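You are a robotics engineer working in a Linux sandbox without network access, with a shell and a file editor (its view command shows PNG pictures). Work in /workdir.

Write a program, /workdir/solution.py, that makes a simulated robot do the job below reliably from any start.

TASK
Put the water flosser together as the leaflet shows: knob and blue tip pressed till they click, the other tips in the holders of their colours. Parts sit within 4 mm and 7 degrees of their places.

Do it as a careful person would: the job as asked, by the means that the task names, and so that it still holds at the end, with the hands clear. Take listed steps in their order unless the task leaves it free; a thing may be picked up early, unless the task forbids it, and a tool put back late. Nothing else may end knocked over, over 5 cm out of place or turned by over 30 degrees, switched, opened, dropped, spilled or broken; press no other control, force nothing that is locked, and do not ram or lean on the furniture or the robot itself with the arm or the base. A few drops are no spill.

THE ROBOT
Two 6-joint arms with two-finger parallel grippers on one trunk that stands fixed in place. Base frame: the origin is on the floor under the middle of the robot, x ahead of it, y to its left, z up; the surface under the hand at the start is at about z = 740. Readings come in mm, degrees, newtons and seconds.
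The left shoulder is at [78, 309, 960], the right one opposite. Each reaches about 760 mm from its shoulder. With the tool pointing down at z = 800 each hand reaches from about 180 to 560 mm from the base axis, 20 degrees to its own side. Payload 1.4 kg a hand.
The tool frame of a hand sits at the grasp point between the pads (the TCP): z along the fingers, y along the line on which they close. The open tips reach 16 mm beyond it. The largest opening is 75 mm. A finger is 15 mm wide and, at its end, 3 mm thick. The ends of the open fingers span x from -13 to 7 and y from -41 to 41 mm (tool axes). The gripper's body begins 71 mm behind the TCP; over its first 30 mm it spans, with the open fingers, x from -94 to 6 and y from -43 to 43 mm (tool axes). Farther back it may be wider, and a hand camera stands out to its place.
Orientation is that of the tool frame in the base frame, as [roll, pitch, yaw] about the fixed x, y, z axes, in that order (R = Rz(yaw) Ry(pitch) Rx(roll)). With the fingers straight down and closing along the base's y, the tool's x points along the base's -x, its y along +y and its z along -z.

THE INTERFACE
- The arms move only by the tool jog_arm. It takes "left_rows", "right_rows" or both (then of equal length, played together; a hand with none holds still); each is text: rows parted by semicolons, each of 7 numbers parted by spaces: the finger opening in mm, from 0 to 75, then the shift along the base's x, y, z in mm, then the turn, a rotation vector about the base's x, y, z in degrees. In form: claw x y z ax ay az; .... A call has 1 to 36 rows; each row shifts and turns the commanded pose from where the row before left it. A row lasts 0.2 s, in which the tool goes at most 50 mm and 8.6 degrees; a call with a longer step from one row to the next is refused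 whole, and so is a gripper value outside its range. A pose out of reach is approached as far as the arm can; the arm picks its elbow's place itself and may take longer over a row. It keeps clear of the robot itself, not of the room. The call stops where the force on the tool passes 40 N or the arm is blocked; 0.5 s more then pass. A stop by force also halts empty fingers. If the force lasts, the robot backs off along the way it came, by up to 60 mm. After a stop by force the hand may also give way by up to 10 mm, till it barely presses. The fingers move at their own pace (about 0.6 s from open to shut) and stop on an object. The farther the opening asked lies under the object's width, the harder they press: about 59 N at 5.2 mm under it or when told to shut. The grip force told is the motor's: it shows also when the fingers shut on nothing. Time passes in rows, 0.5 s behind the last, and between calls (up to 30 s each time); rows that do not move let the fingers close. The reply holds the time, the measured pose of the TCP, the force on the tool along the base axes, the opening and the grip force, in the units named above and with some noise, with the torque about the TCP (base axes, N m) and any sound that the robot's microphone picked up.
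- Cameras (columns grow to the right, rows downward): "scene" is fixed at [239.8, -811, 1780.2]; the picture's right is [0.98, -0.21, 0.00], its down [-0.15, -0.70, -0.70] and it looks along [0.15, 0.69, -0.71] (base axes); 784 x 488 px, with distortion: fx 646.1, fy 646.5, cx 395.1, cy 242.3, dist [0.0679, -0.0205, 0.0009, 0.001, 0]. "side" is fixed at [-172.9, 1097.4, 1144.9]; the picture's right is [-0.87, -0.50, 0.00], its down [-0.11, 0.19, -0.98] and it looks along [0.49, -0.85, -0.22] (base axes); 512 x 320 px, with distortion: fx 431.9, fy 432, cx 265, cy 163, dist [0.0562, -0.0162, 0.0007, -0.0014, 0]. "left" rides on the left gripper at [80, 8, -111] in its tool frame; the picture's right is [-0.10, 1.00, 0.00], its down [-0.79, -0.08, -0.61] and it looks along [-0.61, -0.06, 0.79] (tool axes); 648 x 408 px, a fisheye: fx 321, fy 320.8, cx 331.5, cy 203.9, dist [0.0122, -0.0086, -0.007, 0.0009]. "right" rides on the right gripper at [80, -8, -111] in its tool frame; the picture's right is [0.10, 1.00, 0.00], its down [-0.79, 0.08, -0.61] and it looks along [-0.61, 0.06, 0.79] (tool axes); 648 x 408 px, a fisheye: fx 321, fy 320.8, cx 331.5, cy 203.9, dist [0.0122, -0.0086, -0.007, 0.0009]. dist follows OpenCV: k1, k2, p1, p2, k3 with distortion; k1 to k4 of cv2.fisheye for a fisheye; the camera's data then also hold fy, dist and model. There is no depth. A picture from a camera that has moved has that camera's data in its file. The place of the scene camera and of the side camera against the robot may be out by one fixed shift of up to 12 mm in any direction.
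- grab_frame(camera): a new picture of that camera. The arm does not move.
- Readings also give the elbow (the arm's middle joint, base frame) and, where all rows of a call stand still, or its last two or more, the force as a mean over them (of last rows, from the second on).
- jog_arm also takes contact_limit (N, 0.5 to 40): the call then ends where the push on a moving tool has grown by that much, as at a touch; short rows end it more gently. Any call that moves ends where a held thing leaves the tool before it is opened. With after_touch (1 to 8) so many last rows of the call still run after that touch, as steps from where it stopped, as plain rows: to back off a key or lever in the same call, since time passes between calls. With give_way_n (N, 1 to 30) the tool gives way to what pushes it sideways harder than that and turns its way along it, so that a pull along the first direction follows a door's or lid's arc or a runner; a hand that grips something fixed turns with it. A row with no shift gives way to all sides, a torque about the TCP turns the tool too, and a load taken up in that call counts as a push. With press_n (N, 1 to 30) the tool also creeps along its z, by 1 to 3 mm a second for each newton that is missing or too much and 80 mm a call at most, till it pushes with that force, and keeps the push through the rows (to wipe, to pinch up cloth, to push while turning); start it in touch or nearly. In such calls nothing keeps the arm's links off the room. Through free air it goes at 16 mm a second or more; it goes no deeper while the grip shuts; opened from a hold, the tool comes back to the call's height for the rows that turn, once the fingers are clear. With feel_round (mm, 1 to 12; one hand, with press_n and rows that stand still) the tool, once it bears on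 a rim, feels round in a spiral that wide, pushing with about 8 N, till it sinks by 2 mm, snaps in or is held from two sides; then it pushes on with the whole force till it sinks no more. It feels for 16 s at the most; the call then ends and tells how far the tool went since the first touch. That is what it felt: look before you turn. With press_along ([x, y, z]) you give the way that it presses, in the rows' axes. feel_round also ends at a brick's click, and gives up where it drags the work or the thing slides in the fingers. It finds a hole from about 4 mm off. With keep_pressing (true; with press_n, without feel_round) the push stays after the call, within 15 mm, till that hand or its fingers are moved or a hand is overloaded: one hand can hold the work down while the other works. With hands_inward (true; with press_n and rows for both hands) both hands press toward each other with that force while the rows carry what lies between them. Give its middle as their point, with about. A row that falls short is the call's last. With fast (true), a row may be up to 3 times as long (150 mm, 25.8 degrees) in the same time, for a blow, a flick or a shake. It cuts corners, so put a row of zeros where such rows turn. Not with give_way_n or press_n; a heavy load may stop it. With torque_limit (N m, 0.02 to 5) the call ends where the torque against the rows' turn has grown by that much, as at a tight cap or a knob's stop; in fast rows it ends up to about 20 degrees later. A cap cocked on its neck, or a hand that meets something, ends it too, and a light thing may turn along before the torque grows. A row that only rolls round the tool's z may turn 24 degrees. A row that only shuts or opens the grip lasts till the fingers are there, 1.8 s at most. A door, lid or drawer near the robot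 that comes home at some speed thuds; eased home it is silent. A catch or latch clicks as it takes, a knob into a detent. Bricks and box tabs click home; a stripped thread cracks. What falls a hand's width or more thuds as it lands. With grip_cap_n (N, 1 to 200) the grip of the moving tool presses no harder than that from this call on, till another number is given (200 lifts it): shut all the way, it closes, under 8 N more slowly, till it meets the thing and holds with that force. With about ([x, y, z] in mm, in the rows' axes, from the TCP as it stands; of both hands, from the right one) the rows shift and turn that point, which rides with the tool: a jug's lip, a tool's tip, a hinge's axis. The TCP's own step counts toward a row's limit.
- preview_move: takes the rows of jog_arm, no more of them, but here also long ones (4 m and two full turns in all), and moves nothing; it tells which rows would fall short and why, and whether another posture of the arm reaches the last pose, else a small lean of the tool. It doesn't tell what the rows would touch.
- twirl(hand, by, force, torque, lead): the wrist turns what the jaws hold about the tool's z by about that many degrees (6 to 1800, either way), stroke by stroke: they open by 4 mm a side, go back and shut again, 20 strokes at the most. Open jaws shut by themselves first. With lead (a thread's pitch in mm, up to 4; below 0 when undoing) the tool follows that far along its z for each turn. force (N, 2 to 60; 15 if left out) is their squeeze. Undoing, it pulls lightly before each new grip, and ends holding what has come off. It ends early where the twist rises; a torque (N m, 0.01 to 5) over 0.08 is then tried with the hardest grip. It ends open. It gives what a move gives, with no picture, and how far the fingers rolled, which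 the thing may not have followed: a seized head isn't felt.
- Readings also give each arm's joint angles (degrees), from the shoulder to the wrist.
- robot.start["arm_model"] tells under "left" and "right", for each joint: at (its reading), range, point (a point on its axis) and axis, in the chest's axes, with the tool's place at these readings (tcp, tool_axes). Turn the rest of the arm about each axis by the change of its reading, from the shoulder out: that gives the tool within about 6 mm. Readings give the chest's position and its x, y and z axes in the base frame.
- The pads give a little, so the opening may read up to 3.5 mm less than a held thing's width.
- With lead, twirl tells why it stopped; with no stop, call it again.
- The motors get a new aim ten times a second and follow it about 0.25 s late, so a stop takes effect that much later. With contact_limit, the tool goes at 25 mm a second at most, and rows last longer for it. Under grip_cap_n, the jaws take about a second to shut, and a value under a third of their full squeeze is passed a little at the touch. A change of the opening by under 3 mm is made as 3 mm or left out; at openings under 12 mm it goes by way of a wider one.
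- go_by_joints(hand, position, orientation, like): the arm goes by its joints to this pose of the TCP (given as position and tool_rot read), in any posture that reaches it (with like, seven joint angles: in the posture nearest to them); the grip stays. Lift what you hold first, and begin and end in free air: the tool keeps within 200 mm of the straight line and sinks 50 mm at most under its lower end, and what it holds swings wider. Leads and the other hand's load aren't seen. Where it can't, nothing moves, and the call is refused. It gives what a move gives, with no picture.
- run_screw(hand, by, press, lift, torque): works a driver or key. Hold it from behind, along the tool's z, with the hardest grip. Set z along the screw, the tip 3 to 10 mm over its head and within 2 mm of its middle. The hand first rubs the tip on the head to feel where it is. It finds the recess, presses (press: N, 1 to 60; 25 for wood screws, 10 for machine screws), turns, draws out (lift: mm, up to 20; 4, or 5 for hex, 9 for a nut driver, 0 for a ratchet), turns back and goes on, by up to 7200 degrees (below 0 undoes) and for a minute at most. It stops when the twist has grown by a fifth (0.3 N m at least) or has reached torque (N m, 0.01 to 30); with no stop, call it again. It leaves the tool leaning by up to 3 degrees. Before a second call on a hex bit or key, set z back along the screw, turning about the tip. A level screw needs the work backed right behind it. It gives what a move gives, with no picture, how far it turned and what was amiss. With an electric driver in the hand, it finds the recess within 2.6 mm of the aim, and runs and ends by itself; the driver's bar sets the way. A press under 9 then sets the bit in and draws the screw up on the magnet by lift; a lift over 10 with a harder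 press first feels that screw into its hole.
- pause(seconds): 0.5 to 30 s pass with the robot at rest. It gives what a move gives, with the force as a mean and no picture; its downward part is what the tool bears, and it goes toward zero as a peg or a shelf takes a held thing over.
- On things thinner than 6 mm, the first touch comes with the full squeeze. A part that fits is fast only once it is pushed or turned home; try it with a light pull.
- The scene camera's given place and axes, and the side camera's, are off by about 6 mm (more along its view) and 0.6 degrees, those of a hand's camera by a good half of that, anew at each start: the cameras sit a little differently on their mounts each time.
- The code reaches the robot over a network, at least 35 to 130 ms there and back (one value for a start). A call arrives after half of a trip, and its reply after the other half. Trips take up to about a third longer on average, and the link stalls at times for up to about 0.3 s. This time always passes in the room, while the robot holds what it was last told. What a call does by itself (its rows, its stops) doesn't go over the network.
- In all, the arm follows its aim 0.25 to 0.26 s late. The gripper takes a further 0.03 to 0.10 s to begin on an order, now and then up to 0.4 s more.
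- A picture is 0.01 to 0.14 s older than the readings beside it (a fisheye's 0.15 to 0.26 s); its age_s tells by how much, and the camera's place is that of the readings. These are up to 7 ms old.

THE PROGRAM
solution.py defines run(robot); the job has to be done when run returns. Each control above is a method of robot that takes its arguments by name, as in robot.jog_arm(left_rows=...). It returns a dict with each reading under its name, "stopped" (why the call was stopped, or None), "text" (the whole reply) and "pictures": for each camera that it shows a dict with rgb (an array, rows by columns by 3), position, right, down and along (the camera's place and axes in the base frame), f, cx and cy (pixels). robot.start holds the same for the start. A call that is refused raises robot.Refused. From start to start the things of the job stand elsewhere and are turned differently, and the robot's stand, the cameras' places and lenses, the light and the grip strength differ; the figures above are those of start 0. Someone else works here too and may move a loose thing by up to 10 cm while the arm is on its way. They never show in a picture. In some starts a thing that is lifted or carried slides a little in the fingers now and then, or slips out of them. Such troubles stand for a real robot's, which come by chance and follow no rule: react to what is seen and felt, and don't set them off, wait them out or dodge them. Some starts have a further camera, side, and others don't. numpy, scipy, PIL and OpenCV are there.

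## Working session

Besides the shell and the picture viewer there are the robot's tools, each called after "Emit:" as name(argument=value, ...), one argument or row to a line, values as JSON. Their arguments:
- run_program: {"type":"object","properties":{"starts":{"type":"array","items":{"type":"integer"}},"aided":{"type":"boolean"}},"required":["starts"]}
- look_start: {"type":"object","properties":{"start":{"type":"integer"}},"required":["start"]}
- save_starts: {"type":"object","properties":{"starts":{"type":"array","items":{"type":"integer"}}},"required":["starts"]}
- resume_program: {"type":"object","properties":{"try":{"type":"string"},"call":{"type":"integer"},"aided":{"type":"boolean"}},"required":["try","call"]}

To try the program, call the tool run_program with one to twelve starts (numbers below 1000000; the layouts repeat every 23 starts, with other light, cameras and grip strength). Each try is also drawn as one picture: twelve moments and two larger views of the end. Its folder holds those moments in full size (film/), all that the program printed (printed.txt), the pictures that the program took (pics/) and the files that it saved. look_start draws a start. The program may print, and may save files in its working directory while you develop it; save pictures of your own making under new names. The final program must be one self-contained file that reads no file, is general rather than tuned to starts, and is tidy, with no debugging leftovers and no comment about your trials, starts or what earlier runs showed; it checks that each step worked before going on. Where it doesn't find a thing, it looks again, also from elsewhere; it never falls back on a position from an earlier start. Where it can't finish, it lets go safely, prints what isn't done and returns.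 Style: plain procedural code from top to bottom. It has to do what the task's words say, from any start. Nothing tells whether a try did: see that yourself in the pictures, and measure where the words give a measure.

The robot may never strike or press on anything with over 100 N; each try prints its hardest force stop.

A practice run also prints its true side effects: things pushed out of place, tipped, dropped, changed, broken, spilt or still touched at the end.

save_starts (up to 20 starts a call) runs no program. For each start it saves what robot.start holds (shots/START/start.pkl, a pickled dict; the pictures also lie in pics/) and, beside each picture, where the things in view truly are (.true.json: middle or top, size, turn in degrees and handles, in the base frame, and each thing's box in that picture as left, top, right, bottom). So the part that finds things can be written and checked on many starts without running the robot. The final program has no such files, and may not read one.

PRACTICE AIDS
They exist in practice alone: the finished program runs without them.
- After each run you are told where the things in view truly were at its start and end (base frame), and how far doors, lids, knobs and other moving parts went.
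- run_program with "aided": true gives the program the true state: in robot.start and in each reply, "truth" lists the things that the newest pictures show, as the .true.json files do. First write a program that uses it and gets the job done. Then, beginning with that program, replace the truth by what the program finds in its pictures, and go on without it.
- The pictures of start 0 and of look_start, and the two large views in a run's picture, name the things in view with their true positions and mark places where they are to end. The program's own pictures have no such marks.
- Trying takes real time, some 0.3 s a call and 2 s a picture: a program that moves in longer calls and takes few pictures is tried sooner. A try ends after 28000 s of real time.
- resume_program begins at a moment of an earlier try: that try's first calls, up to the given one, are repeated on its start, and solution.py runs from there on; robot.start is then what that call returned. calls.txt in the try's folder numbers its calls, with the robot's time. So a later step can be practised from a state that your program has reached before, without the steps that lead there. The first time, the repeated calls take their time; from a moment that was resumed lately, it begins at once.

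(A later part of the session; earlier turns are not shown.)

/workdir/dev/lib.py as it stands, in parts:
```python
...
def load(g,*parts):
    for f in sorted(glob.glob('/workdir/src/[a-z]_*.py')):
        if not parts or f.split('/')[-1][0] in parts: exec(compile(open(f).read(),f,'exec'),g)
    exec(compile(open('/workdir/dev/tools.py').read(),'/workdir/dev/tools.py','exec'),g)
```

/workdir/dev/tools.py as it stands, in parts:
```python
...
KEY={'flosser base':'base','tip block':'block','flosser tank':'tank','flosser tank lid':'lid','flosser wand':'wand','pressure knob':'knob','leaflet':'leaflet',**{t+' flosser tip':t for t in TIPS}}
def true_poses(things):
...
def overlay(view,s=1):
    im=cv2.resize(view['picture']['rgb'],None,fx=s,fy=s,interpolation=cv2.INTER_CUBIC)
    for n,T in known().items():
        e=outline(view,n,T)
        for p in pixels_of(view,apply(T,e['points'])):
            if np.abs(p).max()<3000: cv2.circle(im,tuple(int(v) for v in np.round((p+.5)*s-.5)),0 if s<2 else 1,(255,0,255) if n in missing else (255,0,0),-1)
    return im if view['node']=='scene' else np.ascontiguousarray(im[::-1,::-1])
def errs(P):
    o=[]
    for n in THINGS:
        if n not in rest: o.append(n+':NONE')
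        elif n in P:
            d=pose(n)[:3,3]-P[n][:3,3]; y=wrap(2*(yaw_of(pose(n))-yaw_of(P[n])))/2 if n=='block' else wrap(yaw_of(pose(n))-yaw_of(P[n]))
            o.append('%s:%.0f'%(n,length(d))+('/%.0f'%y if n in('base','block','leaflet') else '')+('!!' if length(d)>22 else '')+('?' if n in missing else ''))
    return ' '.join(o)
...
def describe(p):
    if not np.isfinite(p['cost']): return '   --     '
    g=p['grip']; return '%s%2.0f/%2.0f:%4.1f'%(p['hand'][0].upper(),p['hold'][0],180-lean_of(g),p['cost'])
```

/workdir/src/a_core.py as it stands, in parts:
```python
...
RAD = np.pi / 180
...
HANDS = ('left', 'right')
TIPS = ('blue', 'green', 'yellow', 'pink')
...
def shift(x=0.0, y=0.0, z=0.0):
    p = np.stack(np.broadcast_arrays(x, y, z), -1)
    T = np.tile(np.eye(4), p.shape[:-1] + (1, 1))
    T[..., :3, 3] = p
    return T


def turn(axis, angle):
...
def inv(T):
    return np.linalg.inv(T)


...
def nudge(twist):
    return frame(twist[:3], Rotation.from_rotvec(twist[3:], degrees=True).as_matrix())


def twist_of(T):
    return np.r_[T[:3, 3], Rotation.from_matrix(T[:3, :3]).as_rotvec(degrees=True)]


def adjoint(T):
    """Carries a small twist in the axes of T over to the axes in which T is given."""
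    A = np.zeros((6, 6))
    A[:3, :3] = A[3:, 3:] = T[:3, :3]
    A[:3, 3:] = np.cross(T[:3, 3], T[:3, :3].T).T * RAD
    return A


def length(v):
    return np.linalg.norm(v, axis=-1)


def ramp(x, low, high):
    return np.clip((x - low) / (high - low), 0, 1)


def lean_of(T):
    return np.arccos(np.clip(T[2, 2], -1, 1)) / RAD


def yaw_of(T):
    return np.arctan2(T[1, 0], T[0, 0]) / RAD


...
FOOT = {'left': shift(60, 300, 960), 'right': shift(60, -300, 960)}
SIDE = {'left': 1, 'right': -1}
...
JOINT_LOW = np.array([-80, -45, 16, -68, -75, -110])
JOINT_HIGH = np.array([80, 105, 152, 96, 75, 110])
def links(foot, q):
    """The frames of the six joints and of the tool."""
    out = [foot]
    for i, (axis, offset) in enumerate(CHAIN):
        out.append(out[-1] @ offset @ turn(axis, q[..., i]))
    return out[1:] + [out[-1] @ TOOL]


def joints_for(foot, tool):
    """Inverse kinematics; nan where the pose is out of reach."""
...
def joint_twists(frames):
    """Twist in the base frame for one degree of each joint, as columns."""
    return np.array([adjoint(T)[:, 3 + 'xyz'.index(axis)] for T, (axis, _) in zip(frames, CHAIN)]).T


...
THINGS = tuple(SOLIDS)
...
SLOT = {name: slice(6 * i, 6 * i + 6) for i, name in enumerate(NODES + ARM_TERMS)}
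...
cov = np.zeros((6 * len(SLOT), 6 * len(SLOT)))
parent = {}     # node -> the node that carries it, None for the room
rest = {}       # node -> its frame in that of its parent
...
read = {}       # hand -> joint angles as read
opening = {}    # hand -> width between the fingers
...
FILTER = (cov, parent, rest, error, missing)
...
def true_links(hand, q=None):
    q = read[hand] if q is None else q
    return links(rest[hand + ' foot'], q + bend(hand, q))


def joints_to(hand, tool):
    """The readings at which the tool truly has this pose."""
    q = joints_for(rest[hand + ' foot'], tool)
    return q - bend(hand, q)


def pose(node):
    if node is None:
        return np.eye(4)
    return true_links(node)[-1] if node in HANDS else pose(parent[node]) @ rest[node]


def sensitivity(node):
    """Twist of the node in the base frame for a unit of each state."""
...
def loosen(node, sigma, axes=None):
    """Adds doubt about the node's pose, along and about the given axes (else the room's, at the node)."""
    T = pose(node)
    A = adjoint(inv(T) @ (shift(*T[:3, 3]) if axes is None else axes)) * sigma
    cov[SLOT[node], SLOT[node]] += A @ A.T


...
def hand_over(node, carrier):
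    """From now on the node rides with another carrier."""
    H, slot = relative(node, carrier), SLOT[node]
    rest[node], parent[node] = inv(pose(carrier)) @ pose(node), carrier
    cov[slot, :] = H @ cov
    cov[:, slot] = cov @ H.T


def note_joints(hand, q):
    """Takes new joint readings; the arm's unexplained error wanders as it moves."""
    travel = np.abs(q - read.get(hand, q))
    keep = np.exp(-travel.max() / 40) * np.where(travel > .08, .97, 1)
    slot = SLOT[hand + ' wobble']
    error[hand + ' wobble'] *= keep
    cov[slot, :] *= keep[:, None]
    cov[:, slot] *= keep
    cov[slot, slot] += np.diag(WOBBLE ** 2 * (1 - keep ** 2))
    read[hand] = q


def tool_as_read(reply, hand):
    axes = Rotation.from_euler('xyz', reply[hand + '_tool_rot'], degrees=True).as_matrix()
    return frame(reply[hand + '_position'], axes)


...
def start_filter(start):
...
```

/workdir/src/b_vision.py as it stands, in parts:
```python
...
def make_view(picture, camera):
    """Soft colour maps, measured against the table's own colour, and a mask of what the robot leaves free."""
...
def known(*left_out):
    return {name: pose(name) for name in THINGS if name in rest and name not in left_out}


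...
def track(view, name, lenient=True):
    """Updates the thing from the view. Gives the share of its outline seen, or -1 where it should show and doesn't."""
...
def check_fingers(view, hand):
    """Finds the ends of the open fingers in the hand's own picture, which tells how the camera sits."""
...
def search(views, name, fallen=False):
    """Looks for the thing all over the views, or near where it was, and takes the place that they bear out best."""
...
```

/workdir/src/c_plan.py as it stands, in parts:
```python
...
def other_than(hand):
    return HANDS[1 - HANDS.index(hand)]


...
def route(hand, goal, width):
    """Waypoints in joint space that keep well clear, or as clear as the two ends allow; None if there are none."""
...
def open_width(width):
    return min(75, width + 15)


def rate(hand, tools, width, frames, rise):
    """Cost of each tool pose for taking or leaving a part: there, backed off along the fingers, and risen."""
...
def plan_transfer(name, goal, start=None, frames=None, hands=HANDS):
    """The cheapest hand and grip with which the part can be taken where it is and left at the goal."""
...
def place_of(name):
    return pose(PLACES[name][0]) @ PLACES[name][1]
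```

```bash
cd /workdir && cat > src/d_move.py <<'E'


# ---------------------------------------------------------------- moving

FRICTION = np.array([.55, 1.4, 1.2, .85, .85, .85])     # degrees by which a joint trails its command
STIFFNESS = np.array([75, 75, 75, 27, 27, 27])          # N m per radian
aim = {}    # hand -> joint angles as commanded
claw = {}   # hand -> opening as commanded
lag = {}    # hand -> command less reading, for each joint as it goes down and as it goes up
clicks = []


def note(reply):
    for hand in HANDS:
        note_joints(hand, joints_for(FOOT[hand], tool_as_read(reply, hand)))
        opening[hand] = reply[hand + '_grip_width']
    if 'click' in reply['text']:
        clicks.append(reply['time_s'])
    return reply


def spaced(corners, pace):
    """Postures along the corners, the tool going at most pace mm from one to the next."""
    out = []
    for a, b in zip(corners, corners[1:]):
        tools = links(np.eye(4), np.linspace(a, b, 9))[-1]
        steps = np.array([twist_of(T) for T in inv(tools[:-1]) @ tools[1:]])
        size = 8 * max(length(steps[:, :3]).max(), 5.5 * length(steps[:, 3:]).max())
        out += list(np.linspace(a, b, int(size / pace) + 2)[1:])
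    return out


def send(robot, hand, commands, **options):
    """Commands these joint angles in turn and lets the arm come to rest. Tells whether it ran to the end."""
    commands = spaced([aim[hand], *commands, commands[-1]], 44)
    for first in range(0, len(commands), 36):
        batch = [aim[hand], *commands[first:first + 36]]
        tools = links(FOOT[hand], np.array(batch))[-1]
        turns = Rotation.from_matrix((tools[1:] @ inv(tools[:-1]))[:, :3, :3]).as_rotvec(degrees=True)
        rows = np.c_[np.full(len(turns), claw[hand]), np.diff(tools[:, :3, 3], axis=0), turns]
        text = '; '.join(' '.join(f'{value:.3f}' for value in row) for row in rows)
        reply = note(robot.jog_arm(**{hand + '_rows': text}, **options))
        aim[hand] = batch[-1]
        if reply['stopped']:
            aim[hand], lag[hand] = read[hand], np.outer([-1, 1], FRICTION)
            return False
    return True


def drive(robot, hand, corners, pace, free=True, **options):
    """Takes the joints along the corners, leading each by its friction. A free move teaches that friction."""
    start, joints = read[hand], np.arange(6)
    at, command, way, commands = start, aim[hand], np.full(6, -1), []
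    for q in spaced([start, *corners], pace):
        moving = np.abs(q - at) > .02
        way = np.where(moving, q > at, way)
        if not commands:
            commands.append(np.where(moving, at + lag[hand][way, joints], command))
        command, at = np.where(moving, q + lag[hand][way, joints], command), np.where(moving, q, at)
        commands.append(command)
    if not send(robot, hand, commands, **options):
        return False
    if free:
        surprise = np.where(way >= 0, aim[hand] - read[hand] - lag[hand][way, joints], 0)
        stuck = np.abs(read[hand] - start) < .02
        surprise[stuck] = (np.sign(surprise) * np.minimum(np.abs(surprise), .3))[stuck]
        lag[hand][way, joints] += surprise
        lag[hand][1 - np.abs(way), joints] += surprise * ramp(np.abs(read[hand] - start).max(), 3, 15)
    return True


def line_to(hand, tool):
    """Postures that take the tool straight to this pose."""
    here = pose(hand)
    twist = twist_of(inv(here) @ tool)
    count = int(max(length(twist[:3]), 4 * length(twist[3:])) / 20) + 1
    corners = joints_to(hand, np.array([here @ nudge(twist * (i + 1) / count) for i in range(count)]))
    if not (np.abs(corners - np.clip(corners, JOINT_LOW - 4, JOINT_HIGH + 4)) == 0).all():
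        raise RuntimeError(f'the {hand} hand was sent out of reach')
    return list(corners)


def steer(robot, hand, tool, pace=12, free=True):
    return drive(robot, hand, line_to(hand, tool), pace, free)


def trim(robot, hand, point, move, free_way):
    """Moves a point that rides with the tool by a little, with the wrist alone, whose friction is least jerky.

    The point may stray along free_way."""
    plane = np.linalg.svd(free_way[None])[2][1:]
    J = plane @ (adjoint(shift(*-point)) @ joint_twists(true_links(hand)))[:3, 3:5]
    change = np.linalg.solve(J.T @ J + .05 * np.eye(2), J.T @ plane @ move)
    goal = read[hand] + np.r_[0, 0, 0, np.clip(change, -2.5, 2.5), 0]
    for _ in range(4):
        off = np.abs(goal - read[hand]) * np.r_[0, 0, 0, length(J.T), 0] > .22
        if not off.any() or not drive(robot, hand, [np.where(off, goal, read[hand])], 4):
            break


def set_claw(robot, hand, width, squeeze=200):
    claw[hand] = width
    send(robot, hand, [aim[hand]] * 5, grip_cap_n=squeeze)


def ease(robot, hand):
    """Takes the push out of the arm."""
    send(robot, hand, spaced([aim[hand], read[hand] + lag[hand].mean(0)], 15))


def lean(robot, hand, point, force):
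    """Leads the joints so far that the point presses with this force, whatever their friction."""
    J = (adjoint(shift(*-point)) @ joint_twists(true_links(hand)))[:3] / RAD / 1000
    lead = J.T @ force / STIFFNESS / RAD
    goal = read[hand] + lag[hand].mean(0) + lead + np.clip(lead, -FRICTION, FRICTION)
    return send(robot, hand, spaced([aim[hand], goal], 8))


def travel(robot, hand, tool, width=None):
    """Goes to the pose by a clear way, the other arm making room if need be."""
    goal = joints_to(hand, tool)
    span = max(opening[hand], width or 0)
    corners = route(hand, goal, span)
    if corners is None:
        park(robot, other_than(hand))
        corners = route(hand, goal, span)
    if corners is None:
        raise RuntimeError(f'the {hand} hand found no clear way')
    claw[hand] = claw[hand] if width is None else width
    return drive(robot, hand, corners, 30)


def park(robot, hand):
    goal = PARKED * [SIDE[hand], 1, 1, 1, 1, 1]
    corners = route(hand, goal, opening[hand]) if np.abs(goal - read[hand]).max() > 5 else None
    if corners is not None:
        drive(robot, hand, corners, 36)


PARKED = np.array([15, 0, 95, 75, 0, 0])
E
cat > src/e_task.py <<'E'


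# ---------------------------------------------------------------- looking

VANTAGES = ((380, 230, 970, -25, 0), (400, 150, 1000, -50, 25), (400, 380, 980, 10, 20), (330, 200, 1000, -65, 0))


def look(robot, camera):
    """Takes a picture and updates everything that it shows."""
    view = make_view(robot.grab_frame(camera=camera)['pictures'][camera], camera)
    view['seen'] = {name: track(view, name) for name in THINGS if name in rest}
    return view


def lacking(names):
    return [name for name in names if name not in rest or name in missing]


def survey(robot):
    """Finds the things in the first pictures and from above the table."""
    views = [make_view(robot.start['pictures'][camera], camera) for camera in ('scene', *HANDS)]
    for hand, view in zip(HANDS, views[1:]):
        check_fingers(view, hand)
    for name in THINGS:
        search(views, name)
    for x, y, z, bearing, tilt in VANTAGES:
        for hand in HANDS:
            park(robot, other_than(hand))
            travel(robot, hand, shift(x, SIDE[hand] * y, z) @ turn('z', SIDE[hand] * bearing) @ turn('y', 180 - tilt))
            views = [look(robot, hand), look(robot, 'scene')]
            check_fingers(views[0], hand)
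            for name in lacking(THINGS):
                search(views, name)
        if not lacking(THINGS):
            break
    for tip in TIPS:
        spin(tip, yaw_of(pose('block')) - yaw_of(pose(tip)))


# ---------------------------------------------------------------- taking and leaving

def take(robot, name, plan):
    """Grips the part; tells whether the hand holds it."""
    hand, (_, width, squeeze, _) = plan['hand'], plan['hold']
    grip = inv(shift(*pose(name)[:3, 3])) @ pose(name) @ plan['grip']
    travel(robot, hand, shift(*pose(name)[:3, 3]) @ grip @ shift(z=-BACK), open_width(width))
    for back in (BACK / 2.2, 0):
        if look(robot, hand)['seen'][name] <= 0:
            return False
        steer(robot, hand, shift(*pose(name)[:3, 3]) @ grip @ shift(z=-back))
    for _ in range(3):
        look(robot, hand)
        here = pose(hand)
        move = pose(name)[:3, 3] + grip[:3, 3] - here[:3, 3]
        off = np.abs(move @ here[:3, :3])
        if off[1] < .8 and off.max() < 2.5:
            break
        if off.max() > 4:
            steer(robot, hand, shift(*move) @ here)
        else:
            trim(robot, hand, here[:3, 3], move, here[:3, 2])
    set_claw(robot, hand, 0, squeeze)
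    if abs(opening[hand] - width + 1) > 3.5:
        return False
    hand_over(name, hand)
    loosen(name, [.4, 1.2, .4, 2, 1, 2], pose(hand))
    look(robot, hand)
    steer(robot, hand, shift(z=40) @ pose(hand))
    look(robot, hand)
    return True


def leave(robot, name, carrier, width):
    hand = parent[name]
    ease(robot, hand)
    hand_over(name, carrier)
    loosen(name, [.7, .7, .7, 1, 1, 1])
    set_claw(robot, hand, open_width(width))
    steer(robot, hand, pose(hand) @ shift(z=-BACK))


def put(robot, name, plan):
    hand = plan['hand']
    carrier, local, rim = PLACES[name]
    spins = turn('z', np.arange(0, 360, 6))
    costs = rate(hand, place_of(name) @ spins @ inv(rest[name]), open_width(plan['hold'][1]),
                 known(name) | {}, 40)
    local = local @ spins[costs.argmin()]

    def above(height):
        return pose(carrier) @ local @ shift(z=height) @ inv(rest[name])

    travel(robot, hand, above(rim + 35))
    look(robot, hand)
    steer(robot, hand, above(rim + 18))
    look(robot, hand)
    for attempt in range(4):
        steer(robot, hand, above(rim + 6))
        for _ in range(4):
            look(robot, hand)
            point, mouth = pose(name)[:3, 3], (pose(carrier) @ local @ shift(z=rim))[:3, 3]
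            way = (adjoint(shift(*-point)) @ joint_twists(true_links(hand)))[:3, 1]
            miss = mouth - point - way * (mouth - point)[2] / way[2]
            if length(miss) < .45:
                break
            trim(robot, hand, point, miss, way)
        dip = read[hand] + np.eye(6)[1] * ((mouth - point)[2] - 3) / way[2]
        drive(robot, hand, [dip, joints_to(hand, above(-3))], 3, False)
        look(robot, hand)
        if (inv(place_of(name)) @ pose(name))[2, 3] < rim - 3:
            break
        ease(robot, hand)
        steer(robot, hand, shift(z=12) @ pose(hand))
    if name in ('knob', 'blue'):
        heard = len(clicks)
        for force in (8, 14, 20, 26, 32):
            lean(robot, hand, pose(name)[:3, 3], -force * pose(carrier)[:3, 2])
            if len(clicks) > heard:
                break
    look(robot, hand)
    leave(robot, name, carrier, plan['hold'][1])
    look(robot, hand)


def run(robot):
    start_filter(robot.start)
    for hand in HANDS:
        aim[hand], claw[hand], lag[hand] = read[hand], 75, np.outer([-1, 1], FRICTION)
    survey(robot)
    for name in ORDER:
        plan = plan_transfer(name, place_of(name))
        park(robot, other_than(plan['hand']))
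        if take(robot, name, plan):
            put(robot, name, plan)
        else:
            print('not taken', name)
            return
    for hand in HANDS:
        park(robot, hand)
E
python - <<'E'
p='/workdir/src/a_core.py'; s=open(p).read()
s=s.replace('''def note_joints(hand, q):''','''def spin(node, angle):
    """Turns the node's frame about its own z."""
    A, slot = adjoint(turn('z', -angle)), SLOT[node]
    rest[node] = rest[node] @ turn('z', angle)
    cov[slot, :] = A @ cov[slot, :]
    cov[:, slot] = cov[:, slot] @ A.T


def note_joints(hand, q):''')
open(p,'w').write(s)
E
cat > dev/tail.py <<'E'


# ======== development instrumentation (not part of the final program)
import pickle, time, traceback
np.set_printoptions(precision=1, suppress=True, linewidth=220)
DEV = dict(n=0, log=[], truth={}, last=None, fresh=set(), pic=0)
def say(*a): print('[%d]' % DEV['n'], *a, flush=True)
class Recorder:
    def __init__(s, robot):
        s.robot, s.Refused, s.start = robot, robot.Refused, robot.start
        DEV['log'].append(('start', {}, robot.start)); s.keep(robot.start)
    def keep(s, r):
        if r.get('truth'):
            P = true_poses(r['truth']); DEV['truth'].update(P); DEV['fresh'] = set(P); DEV['raw'] = {KEY.get(t['name']): t for t in r['truth']}
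        if 'left_position' in r: DEV['last'] = r
    def __getattr__(s, name):
        def call(**k):
            r = getattr(s.robot, name)(**k); DEV['n'] += 1
            DEV['log'].append((name, k, r)); s.keep(r)
            extra = [l for l in r['text'].split('\n') if not l.startswith(('left_', 'right_', 'time_s', 'chest'))] if name != 'grab_frame' else []
            if r.get('stopped') or extra: say('  !!', name, r.get('stopped'), extra)
            return r
        return call
def spy(name, before=None, after=None):
    f = globals()[name]
    def g(*a, **k):
        x = before(*a, **k) if before else None
        r = f(*a, **k)
        if after: after(r, x, *a, **k)
        return r
    globals()[name] = g
def sd(node, other):
    H = adjoint(inv(shift(*pose(node)[:3, 3]))) @ (sensitivity(node) - sensitivity(other))
    return np.sqrt(np.diag(H @ cov @ H.T))
def after_look(view, x, robot, camera):
    name = DEV.get('part'); s = 'look %s ' % camera + ' '.join('%s:%.1f' % (n[:3], v) for n, v in view['seen'].items() if v)
    if name and name in rest:
        c = PLACES[name][0] if name in PLACES else 'base'
        if parent[name] in HANDS or parent[name] == c:
            ref = place_of(name) if name in PLACES else pose('base'); R = inv(ref) @ pose(name)
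            s += ' | at %s lean %.1f sd %s' % (pose(name)[:3, 3] - ref[:3, 3], lean_of(R), sd(name, c)[:3])
            if name in DEV['fresh'] and c in DEV['fresh'] and name in PLACES:
                t = DEV['raw'][name]; s += ' TRUE %s tilt %s' % (DEV['truth'][name][:3, 3] - (DEV['truth'][c] @ PLACES[name][1])[:3, 3], t['tilt'])
        if camera in HANDS and parent[name] in (None, camera):
            T = inv(pose(camera)) @ pose(name); s += ' | in tool %s axis %s' % (T[:3, 3], T[:3, 2] * 57.3)
    say(s)
    DEV.setdefault('states', []).append((DEV['n'], camera, copy.deepcopy((FILTER, read, opening, table_tone))))
    cv2.imwrite('o%03d.jpg' % DEV['n'], overlay(view)[..., ::-1])
def after_drive(r, x, robot, hand, corners, pace, *a, **k):
    F = np.array(DEV['last'][hand + '_force'])
    with np.printoptions(precision=2):
        say('   drive', hand[0], 'n%d' % len(corners), 'go', (true_links(hand, corners[-1])[-1] - x)[:3, 3].round(1), 'res', (pose(hand) - true_links(hand, corners[-1])[-1])[:3, 3].round(1), 'dq', read[hand] - corners[-1], 'F', F)
spy('look', after=after_look)
spy('drive', lambda robot, hand, *a, **k: pose(hand), after_drive)
spy('lean', after=lambda r, x, robot, hand, p, f: say('   lean', f, 'moved', (pose(hand) - x)[:3, 3], 'F', DEV['last'][hand + '_force']), before=lambda robot, hand, *a: pose(hand))
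spy('set_claw', after=lambda r, x, robot, hand, *a: say('   claw', a, opening[hand], DEV['last'][hand + '_grip_force']))
spy('take', lambda robot, name, plan: (DEV.update(part=name), say('== TAKE', name, describe(plan))))
spy('put', lambda robot, name, *a: say('== PUT', name, *[x for x in a if isinstance(x, str)]))
spy('search', after=lambda r, x, views, name, *a: say('search', name, r, pose(name)[:3, 3] if name in rest else None))
spy('survey', after=lambda *a: say('survey', errs(DEV['truth'])))
spy('check_fingers', after=lambda r, x, v, h: say('fingers', h, r))
real_run = run
def run(robot):
    t = time.time()
    try: real_run(Recorder(robot))
    except Exception: traceback.print_exc(); print(traceback.format_exc())
    say('END real %.0f s' % (time.time() - t))
    pickle.dump((DEV['log'], DEV.get('states')), open('log.pkl', 'wb'))
E
cat > dev/build.sh <<'E'
#!/bin/bash
cd /workdir
cat src/[a-z]_*.py > solution.py
if [ "$1" != final ]; then sed '/^def layout/,/^    return d/d' dev/tools.py >> solution.py; cat dev/tail.py >> solution.py; fi
python -c "import ast;ast.parse(open('/workdir/solution.py').read())" && wc -l solution.py
E
chmod +x dev/build.sh; dev/build.sh; python -c "
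import pickle;d=pickle.load(open('/workdir/runs/008_start10/log.pkl','rb'));print(d[0][1]['text']);print(d[0][1].keys())"
```

```text
1294 solution.py
time_s: 9.6
left_position: [372.1, 134.2, 910.0]
left_tool_rot: [-179.9, -0.5, 179.5]
left_force: [-5.5, 2.3, -1.1]
left_mean force: [-5.95, 2.54, -1.58]
left_wrist_torque: [-0.02, 0.06, -0.05]
left_grip_width: 75.0
left_grip_force: 0.0
left_joint angles: [24.9, 28.5, 0.0, 84.9, 67.0, 89.7, 24.4]
left_elbow: [191.8, 239.3, 1192.0]
right_position: [416.7, -139.4, 1028.5]
right_tool_rot: [-179.9, 67.2, -95.0]
right_force: [-5.5, 2.9, -1.9]
right_mean force: [-5.75, 3.09, -2.35]
right_wrist_torque: [-0.06, -0.04, -0.04]
right_grip_width: 75.0
right_grip_force: 0.1
right_joint angles: [4.1, 10.3, 0.0, 97.4, 51.4, 24.5, -67.2]
right_elbow: [127.0, -295.1, 1220.1]
chest position: [-0.0, -0.0, 959.8]
chest axes: [[1.0, 0.0, 0.0], [0.0, 1.0, 0.0], [0.0, 0.0, 1.0]]
dict_keys(['stopped', 'text', 'time_s', 'left_position', 'left_tool_rot', 'left_force', 'left_mean force', 'left_wrist_torque', 'left_grip_width', 'left_grip_force', 'left_joint angles', 'left_elbow', 'right_position', 'right_tool_rot', 'right_force', 'right_mean force', 'right_wrist_torque', 'right_grip_width', 'right_grip_force', 'right_joint angles', 'right_elbow', 'chest position', 'chest axes', 'truth', 'pictures'])
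```

Emit:
run_program(
  starts=[20],
  aided=true,
)

```text
start 20: the program ran to its end; ended at 154 s after 112 calls; force stops 0; side effects: none; picture: runs/009_start20/film.png
truly, at the start (base frame, mm): flosser base middle [569.0, 129.0, 774.0], turned -91.0 degrees; flosser tank middle [532.0, -126.0, 792.0], turned -47.0 degrees; flosser tank lid middle [519.0, -241.0, 752.0], turned 72.0 degrees; flosser wand middle [387.0, 45.0, 799.0], turned -126.0 degrees; pink flosser tip middle [389.0, 135.0, 792.0], turned -99.0 degrees; yellow flosser tip middle [411.0, 269.0, 792.0], turned -99.0 degrees; green flosser tip middle [396.0, 180.0, 792.0], turned -99.0 degrees; pressure knob middle [385.0, -119.0, 748.0], turned -169.0 degrees; blue flosser tip middle [403.0, 224.0, 792.0], turned -99.0 degrees; tip block middle [401.0, 202.0, 750.0], turned -99.0 degrees
truly, at the end (base frame, mm): flosser base middle [569.0, 129.0, 774.0], turned -92.0 degrees; flosser tank middle [535.0, -73.0, 792.0], turned -47.0 degrees; flosser tank lid middle [519.0, -241.0, 752.0], turned 72.0 degrees; flosser wand middle [387.0, 45.0, 799.0], turned -126.0 degrees; pink flosser tip middle [389.0, 135.0, 792.0], turned -99.0 degrees; yellow flosser tip middle [411.0, 269.0, 792.0], turned -99.0 degrees; green flosser tip middle [396.0, 180.0, 792.0], turned -99.0 degrees; pressure knob middle [529.0, 75.0, 792.0], turned -138.0 degrees; blue flosser tip middle [403.0, 224.0, 792.0], turned -99.0 degrees; leaflet middle [784.0, -34.0, 873.0], turned -97.0 degrees; tip block middle [401.0, 202.0, 750.0], turned -99.0 degrees
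t the tool's z of: [110.0, -120.0]"]
[101]    lean [-0.1 -0.  -8. ] moved [-2.  -0.8 -6.3] F [3.4, -1.1, 10.1]
[102]   !! jog_arm None ["left joints allow a turn about the tool's z of: [110.0, -120.0]", 'heard: snap']
[102]    lean [ -0.2  -0.1 -14. ] moved [-0.7 -0.7 -2.6] F [3.3, -0.9, 19.4]
[103]   !! jog_arm None ["left joints allow a turn about the tool's z of: [110.0, -120.0]"]
[103]    lean [ -0.2  -0.1 -20. ] moved [-2.5  0.9 -3.1] F [2.2, -0.1, 25.0]
[104]   !! jog_arm stopped in row 6 (left hand): the arm was blocked; the commanded pose is now the measured one ["left joints allow a turn about the tool's z of: [110.0, -120.0]", 'stops so far: 1', 'stopped in row 6 (left hand): the arm was blocked; the commanded pose is now the measured one']
[104]    lean [ -0.3  -0.1 -26. ] moved [ 4.5 -0.3  5. ] F [-0.1, 0.4, 6.8]
[105]   !! jog_arm stopped in row 20 (left hand): the arm was blocked (hand on something outside); the commanded pose is now the measured one ["left joints allow a turn about the tool's z of: [110.0, -120.0]", 'stops so far: 2', 'stopped in row 20 (left hand): the arm was blocked (hand on something outside); the commanded pose is now the measured one']
[105]    lean [ -0.4  -0.1 -32. ] moved [ 0.4 -0.2  0.5] F [-1.1, 1.4, 5.1]
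[106] look left bas:0.8 lea:0.4 tan:0.9 wan:0.2 lid:1.0 kno:0.6 | at [ 2.5 -1.4 -2.8] lean 1.8 sd [0.3 0.2 0.3] TRUE [-0.   0.3 -1. ] tilt 0 | in tool [ 1.4 -0.5 22.6] axis [-20.    1.4 -53.7]
[107]   !! jog_arm None ["left joints allow a turn about the tool's z of: [110.0, -120.0]", 'stops so far: 2']
[108]   !! jog_arm None ["left joints allow a turn about the tool's z of: [110.0, -120.0]", 'stops so far: 2']
[108]    claw (41,) 40.8 0.1
[109]   !! jog_arm None ["left joints allow a turn about the tool's z of: [110.0, -120.0]", 'stops so far: 2']
[109]    drive l n4 go [-23.7  10.6  65.4] res [ -8.9  -0.9 -17.1] dq [-0.53  1.34  1.17 -0.19  0.15 -0.05] F [ 7.8 -2.7 -1.1]
[110] look left bas:0.8 lea:0.4 tan:0.9 wan:0.8 lid:1.0 kno:0.8 | at [ 1.8 -1.2 -3.1] lean 1.2 sd [0.6 0.4 0.6] TRUE [-0.1 -0.4 -1. ] tilt 0
[110] == TAKE tank L55/40: 3.0
[111]   !! jog_arm None ["left joints allow a turn about the tool's z of: [110.0, -120.0]", 'stops so far: 2']
[111]    drive l n3 go [  -2.2 -176.1   15.9] res [-5.2 -0.7 -2. ] dq [-0.31 -0.15  0.41  0.46  0.42  0.51] F [-4.8  4.6  0.4]
[112] look left bas:0.2 lea:0.2 tan:-1.0 lid:1.0 | in tool [ 32.    7.2 134.4] axis [-36.2  -0.5 -44.5]
not taken tank
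[112] END real 177 s
```

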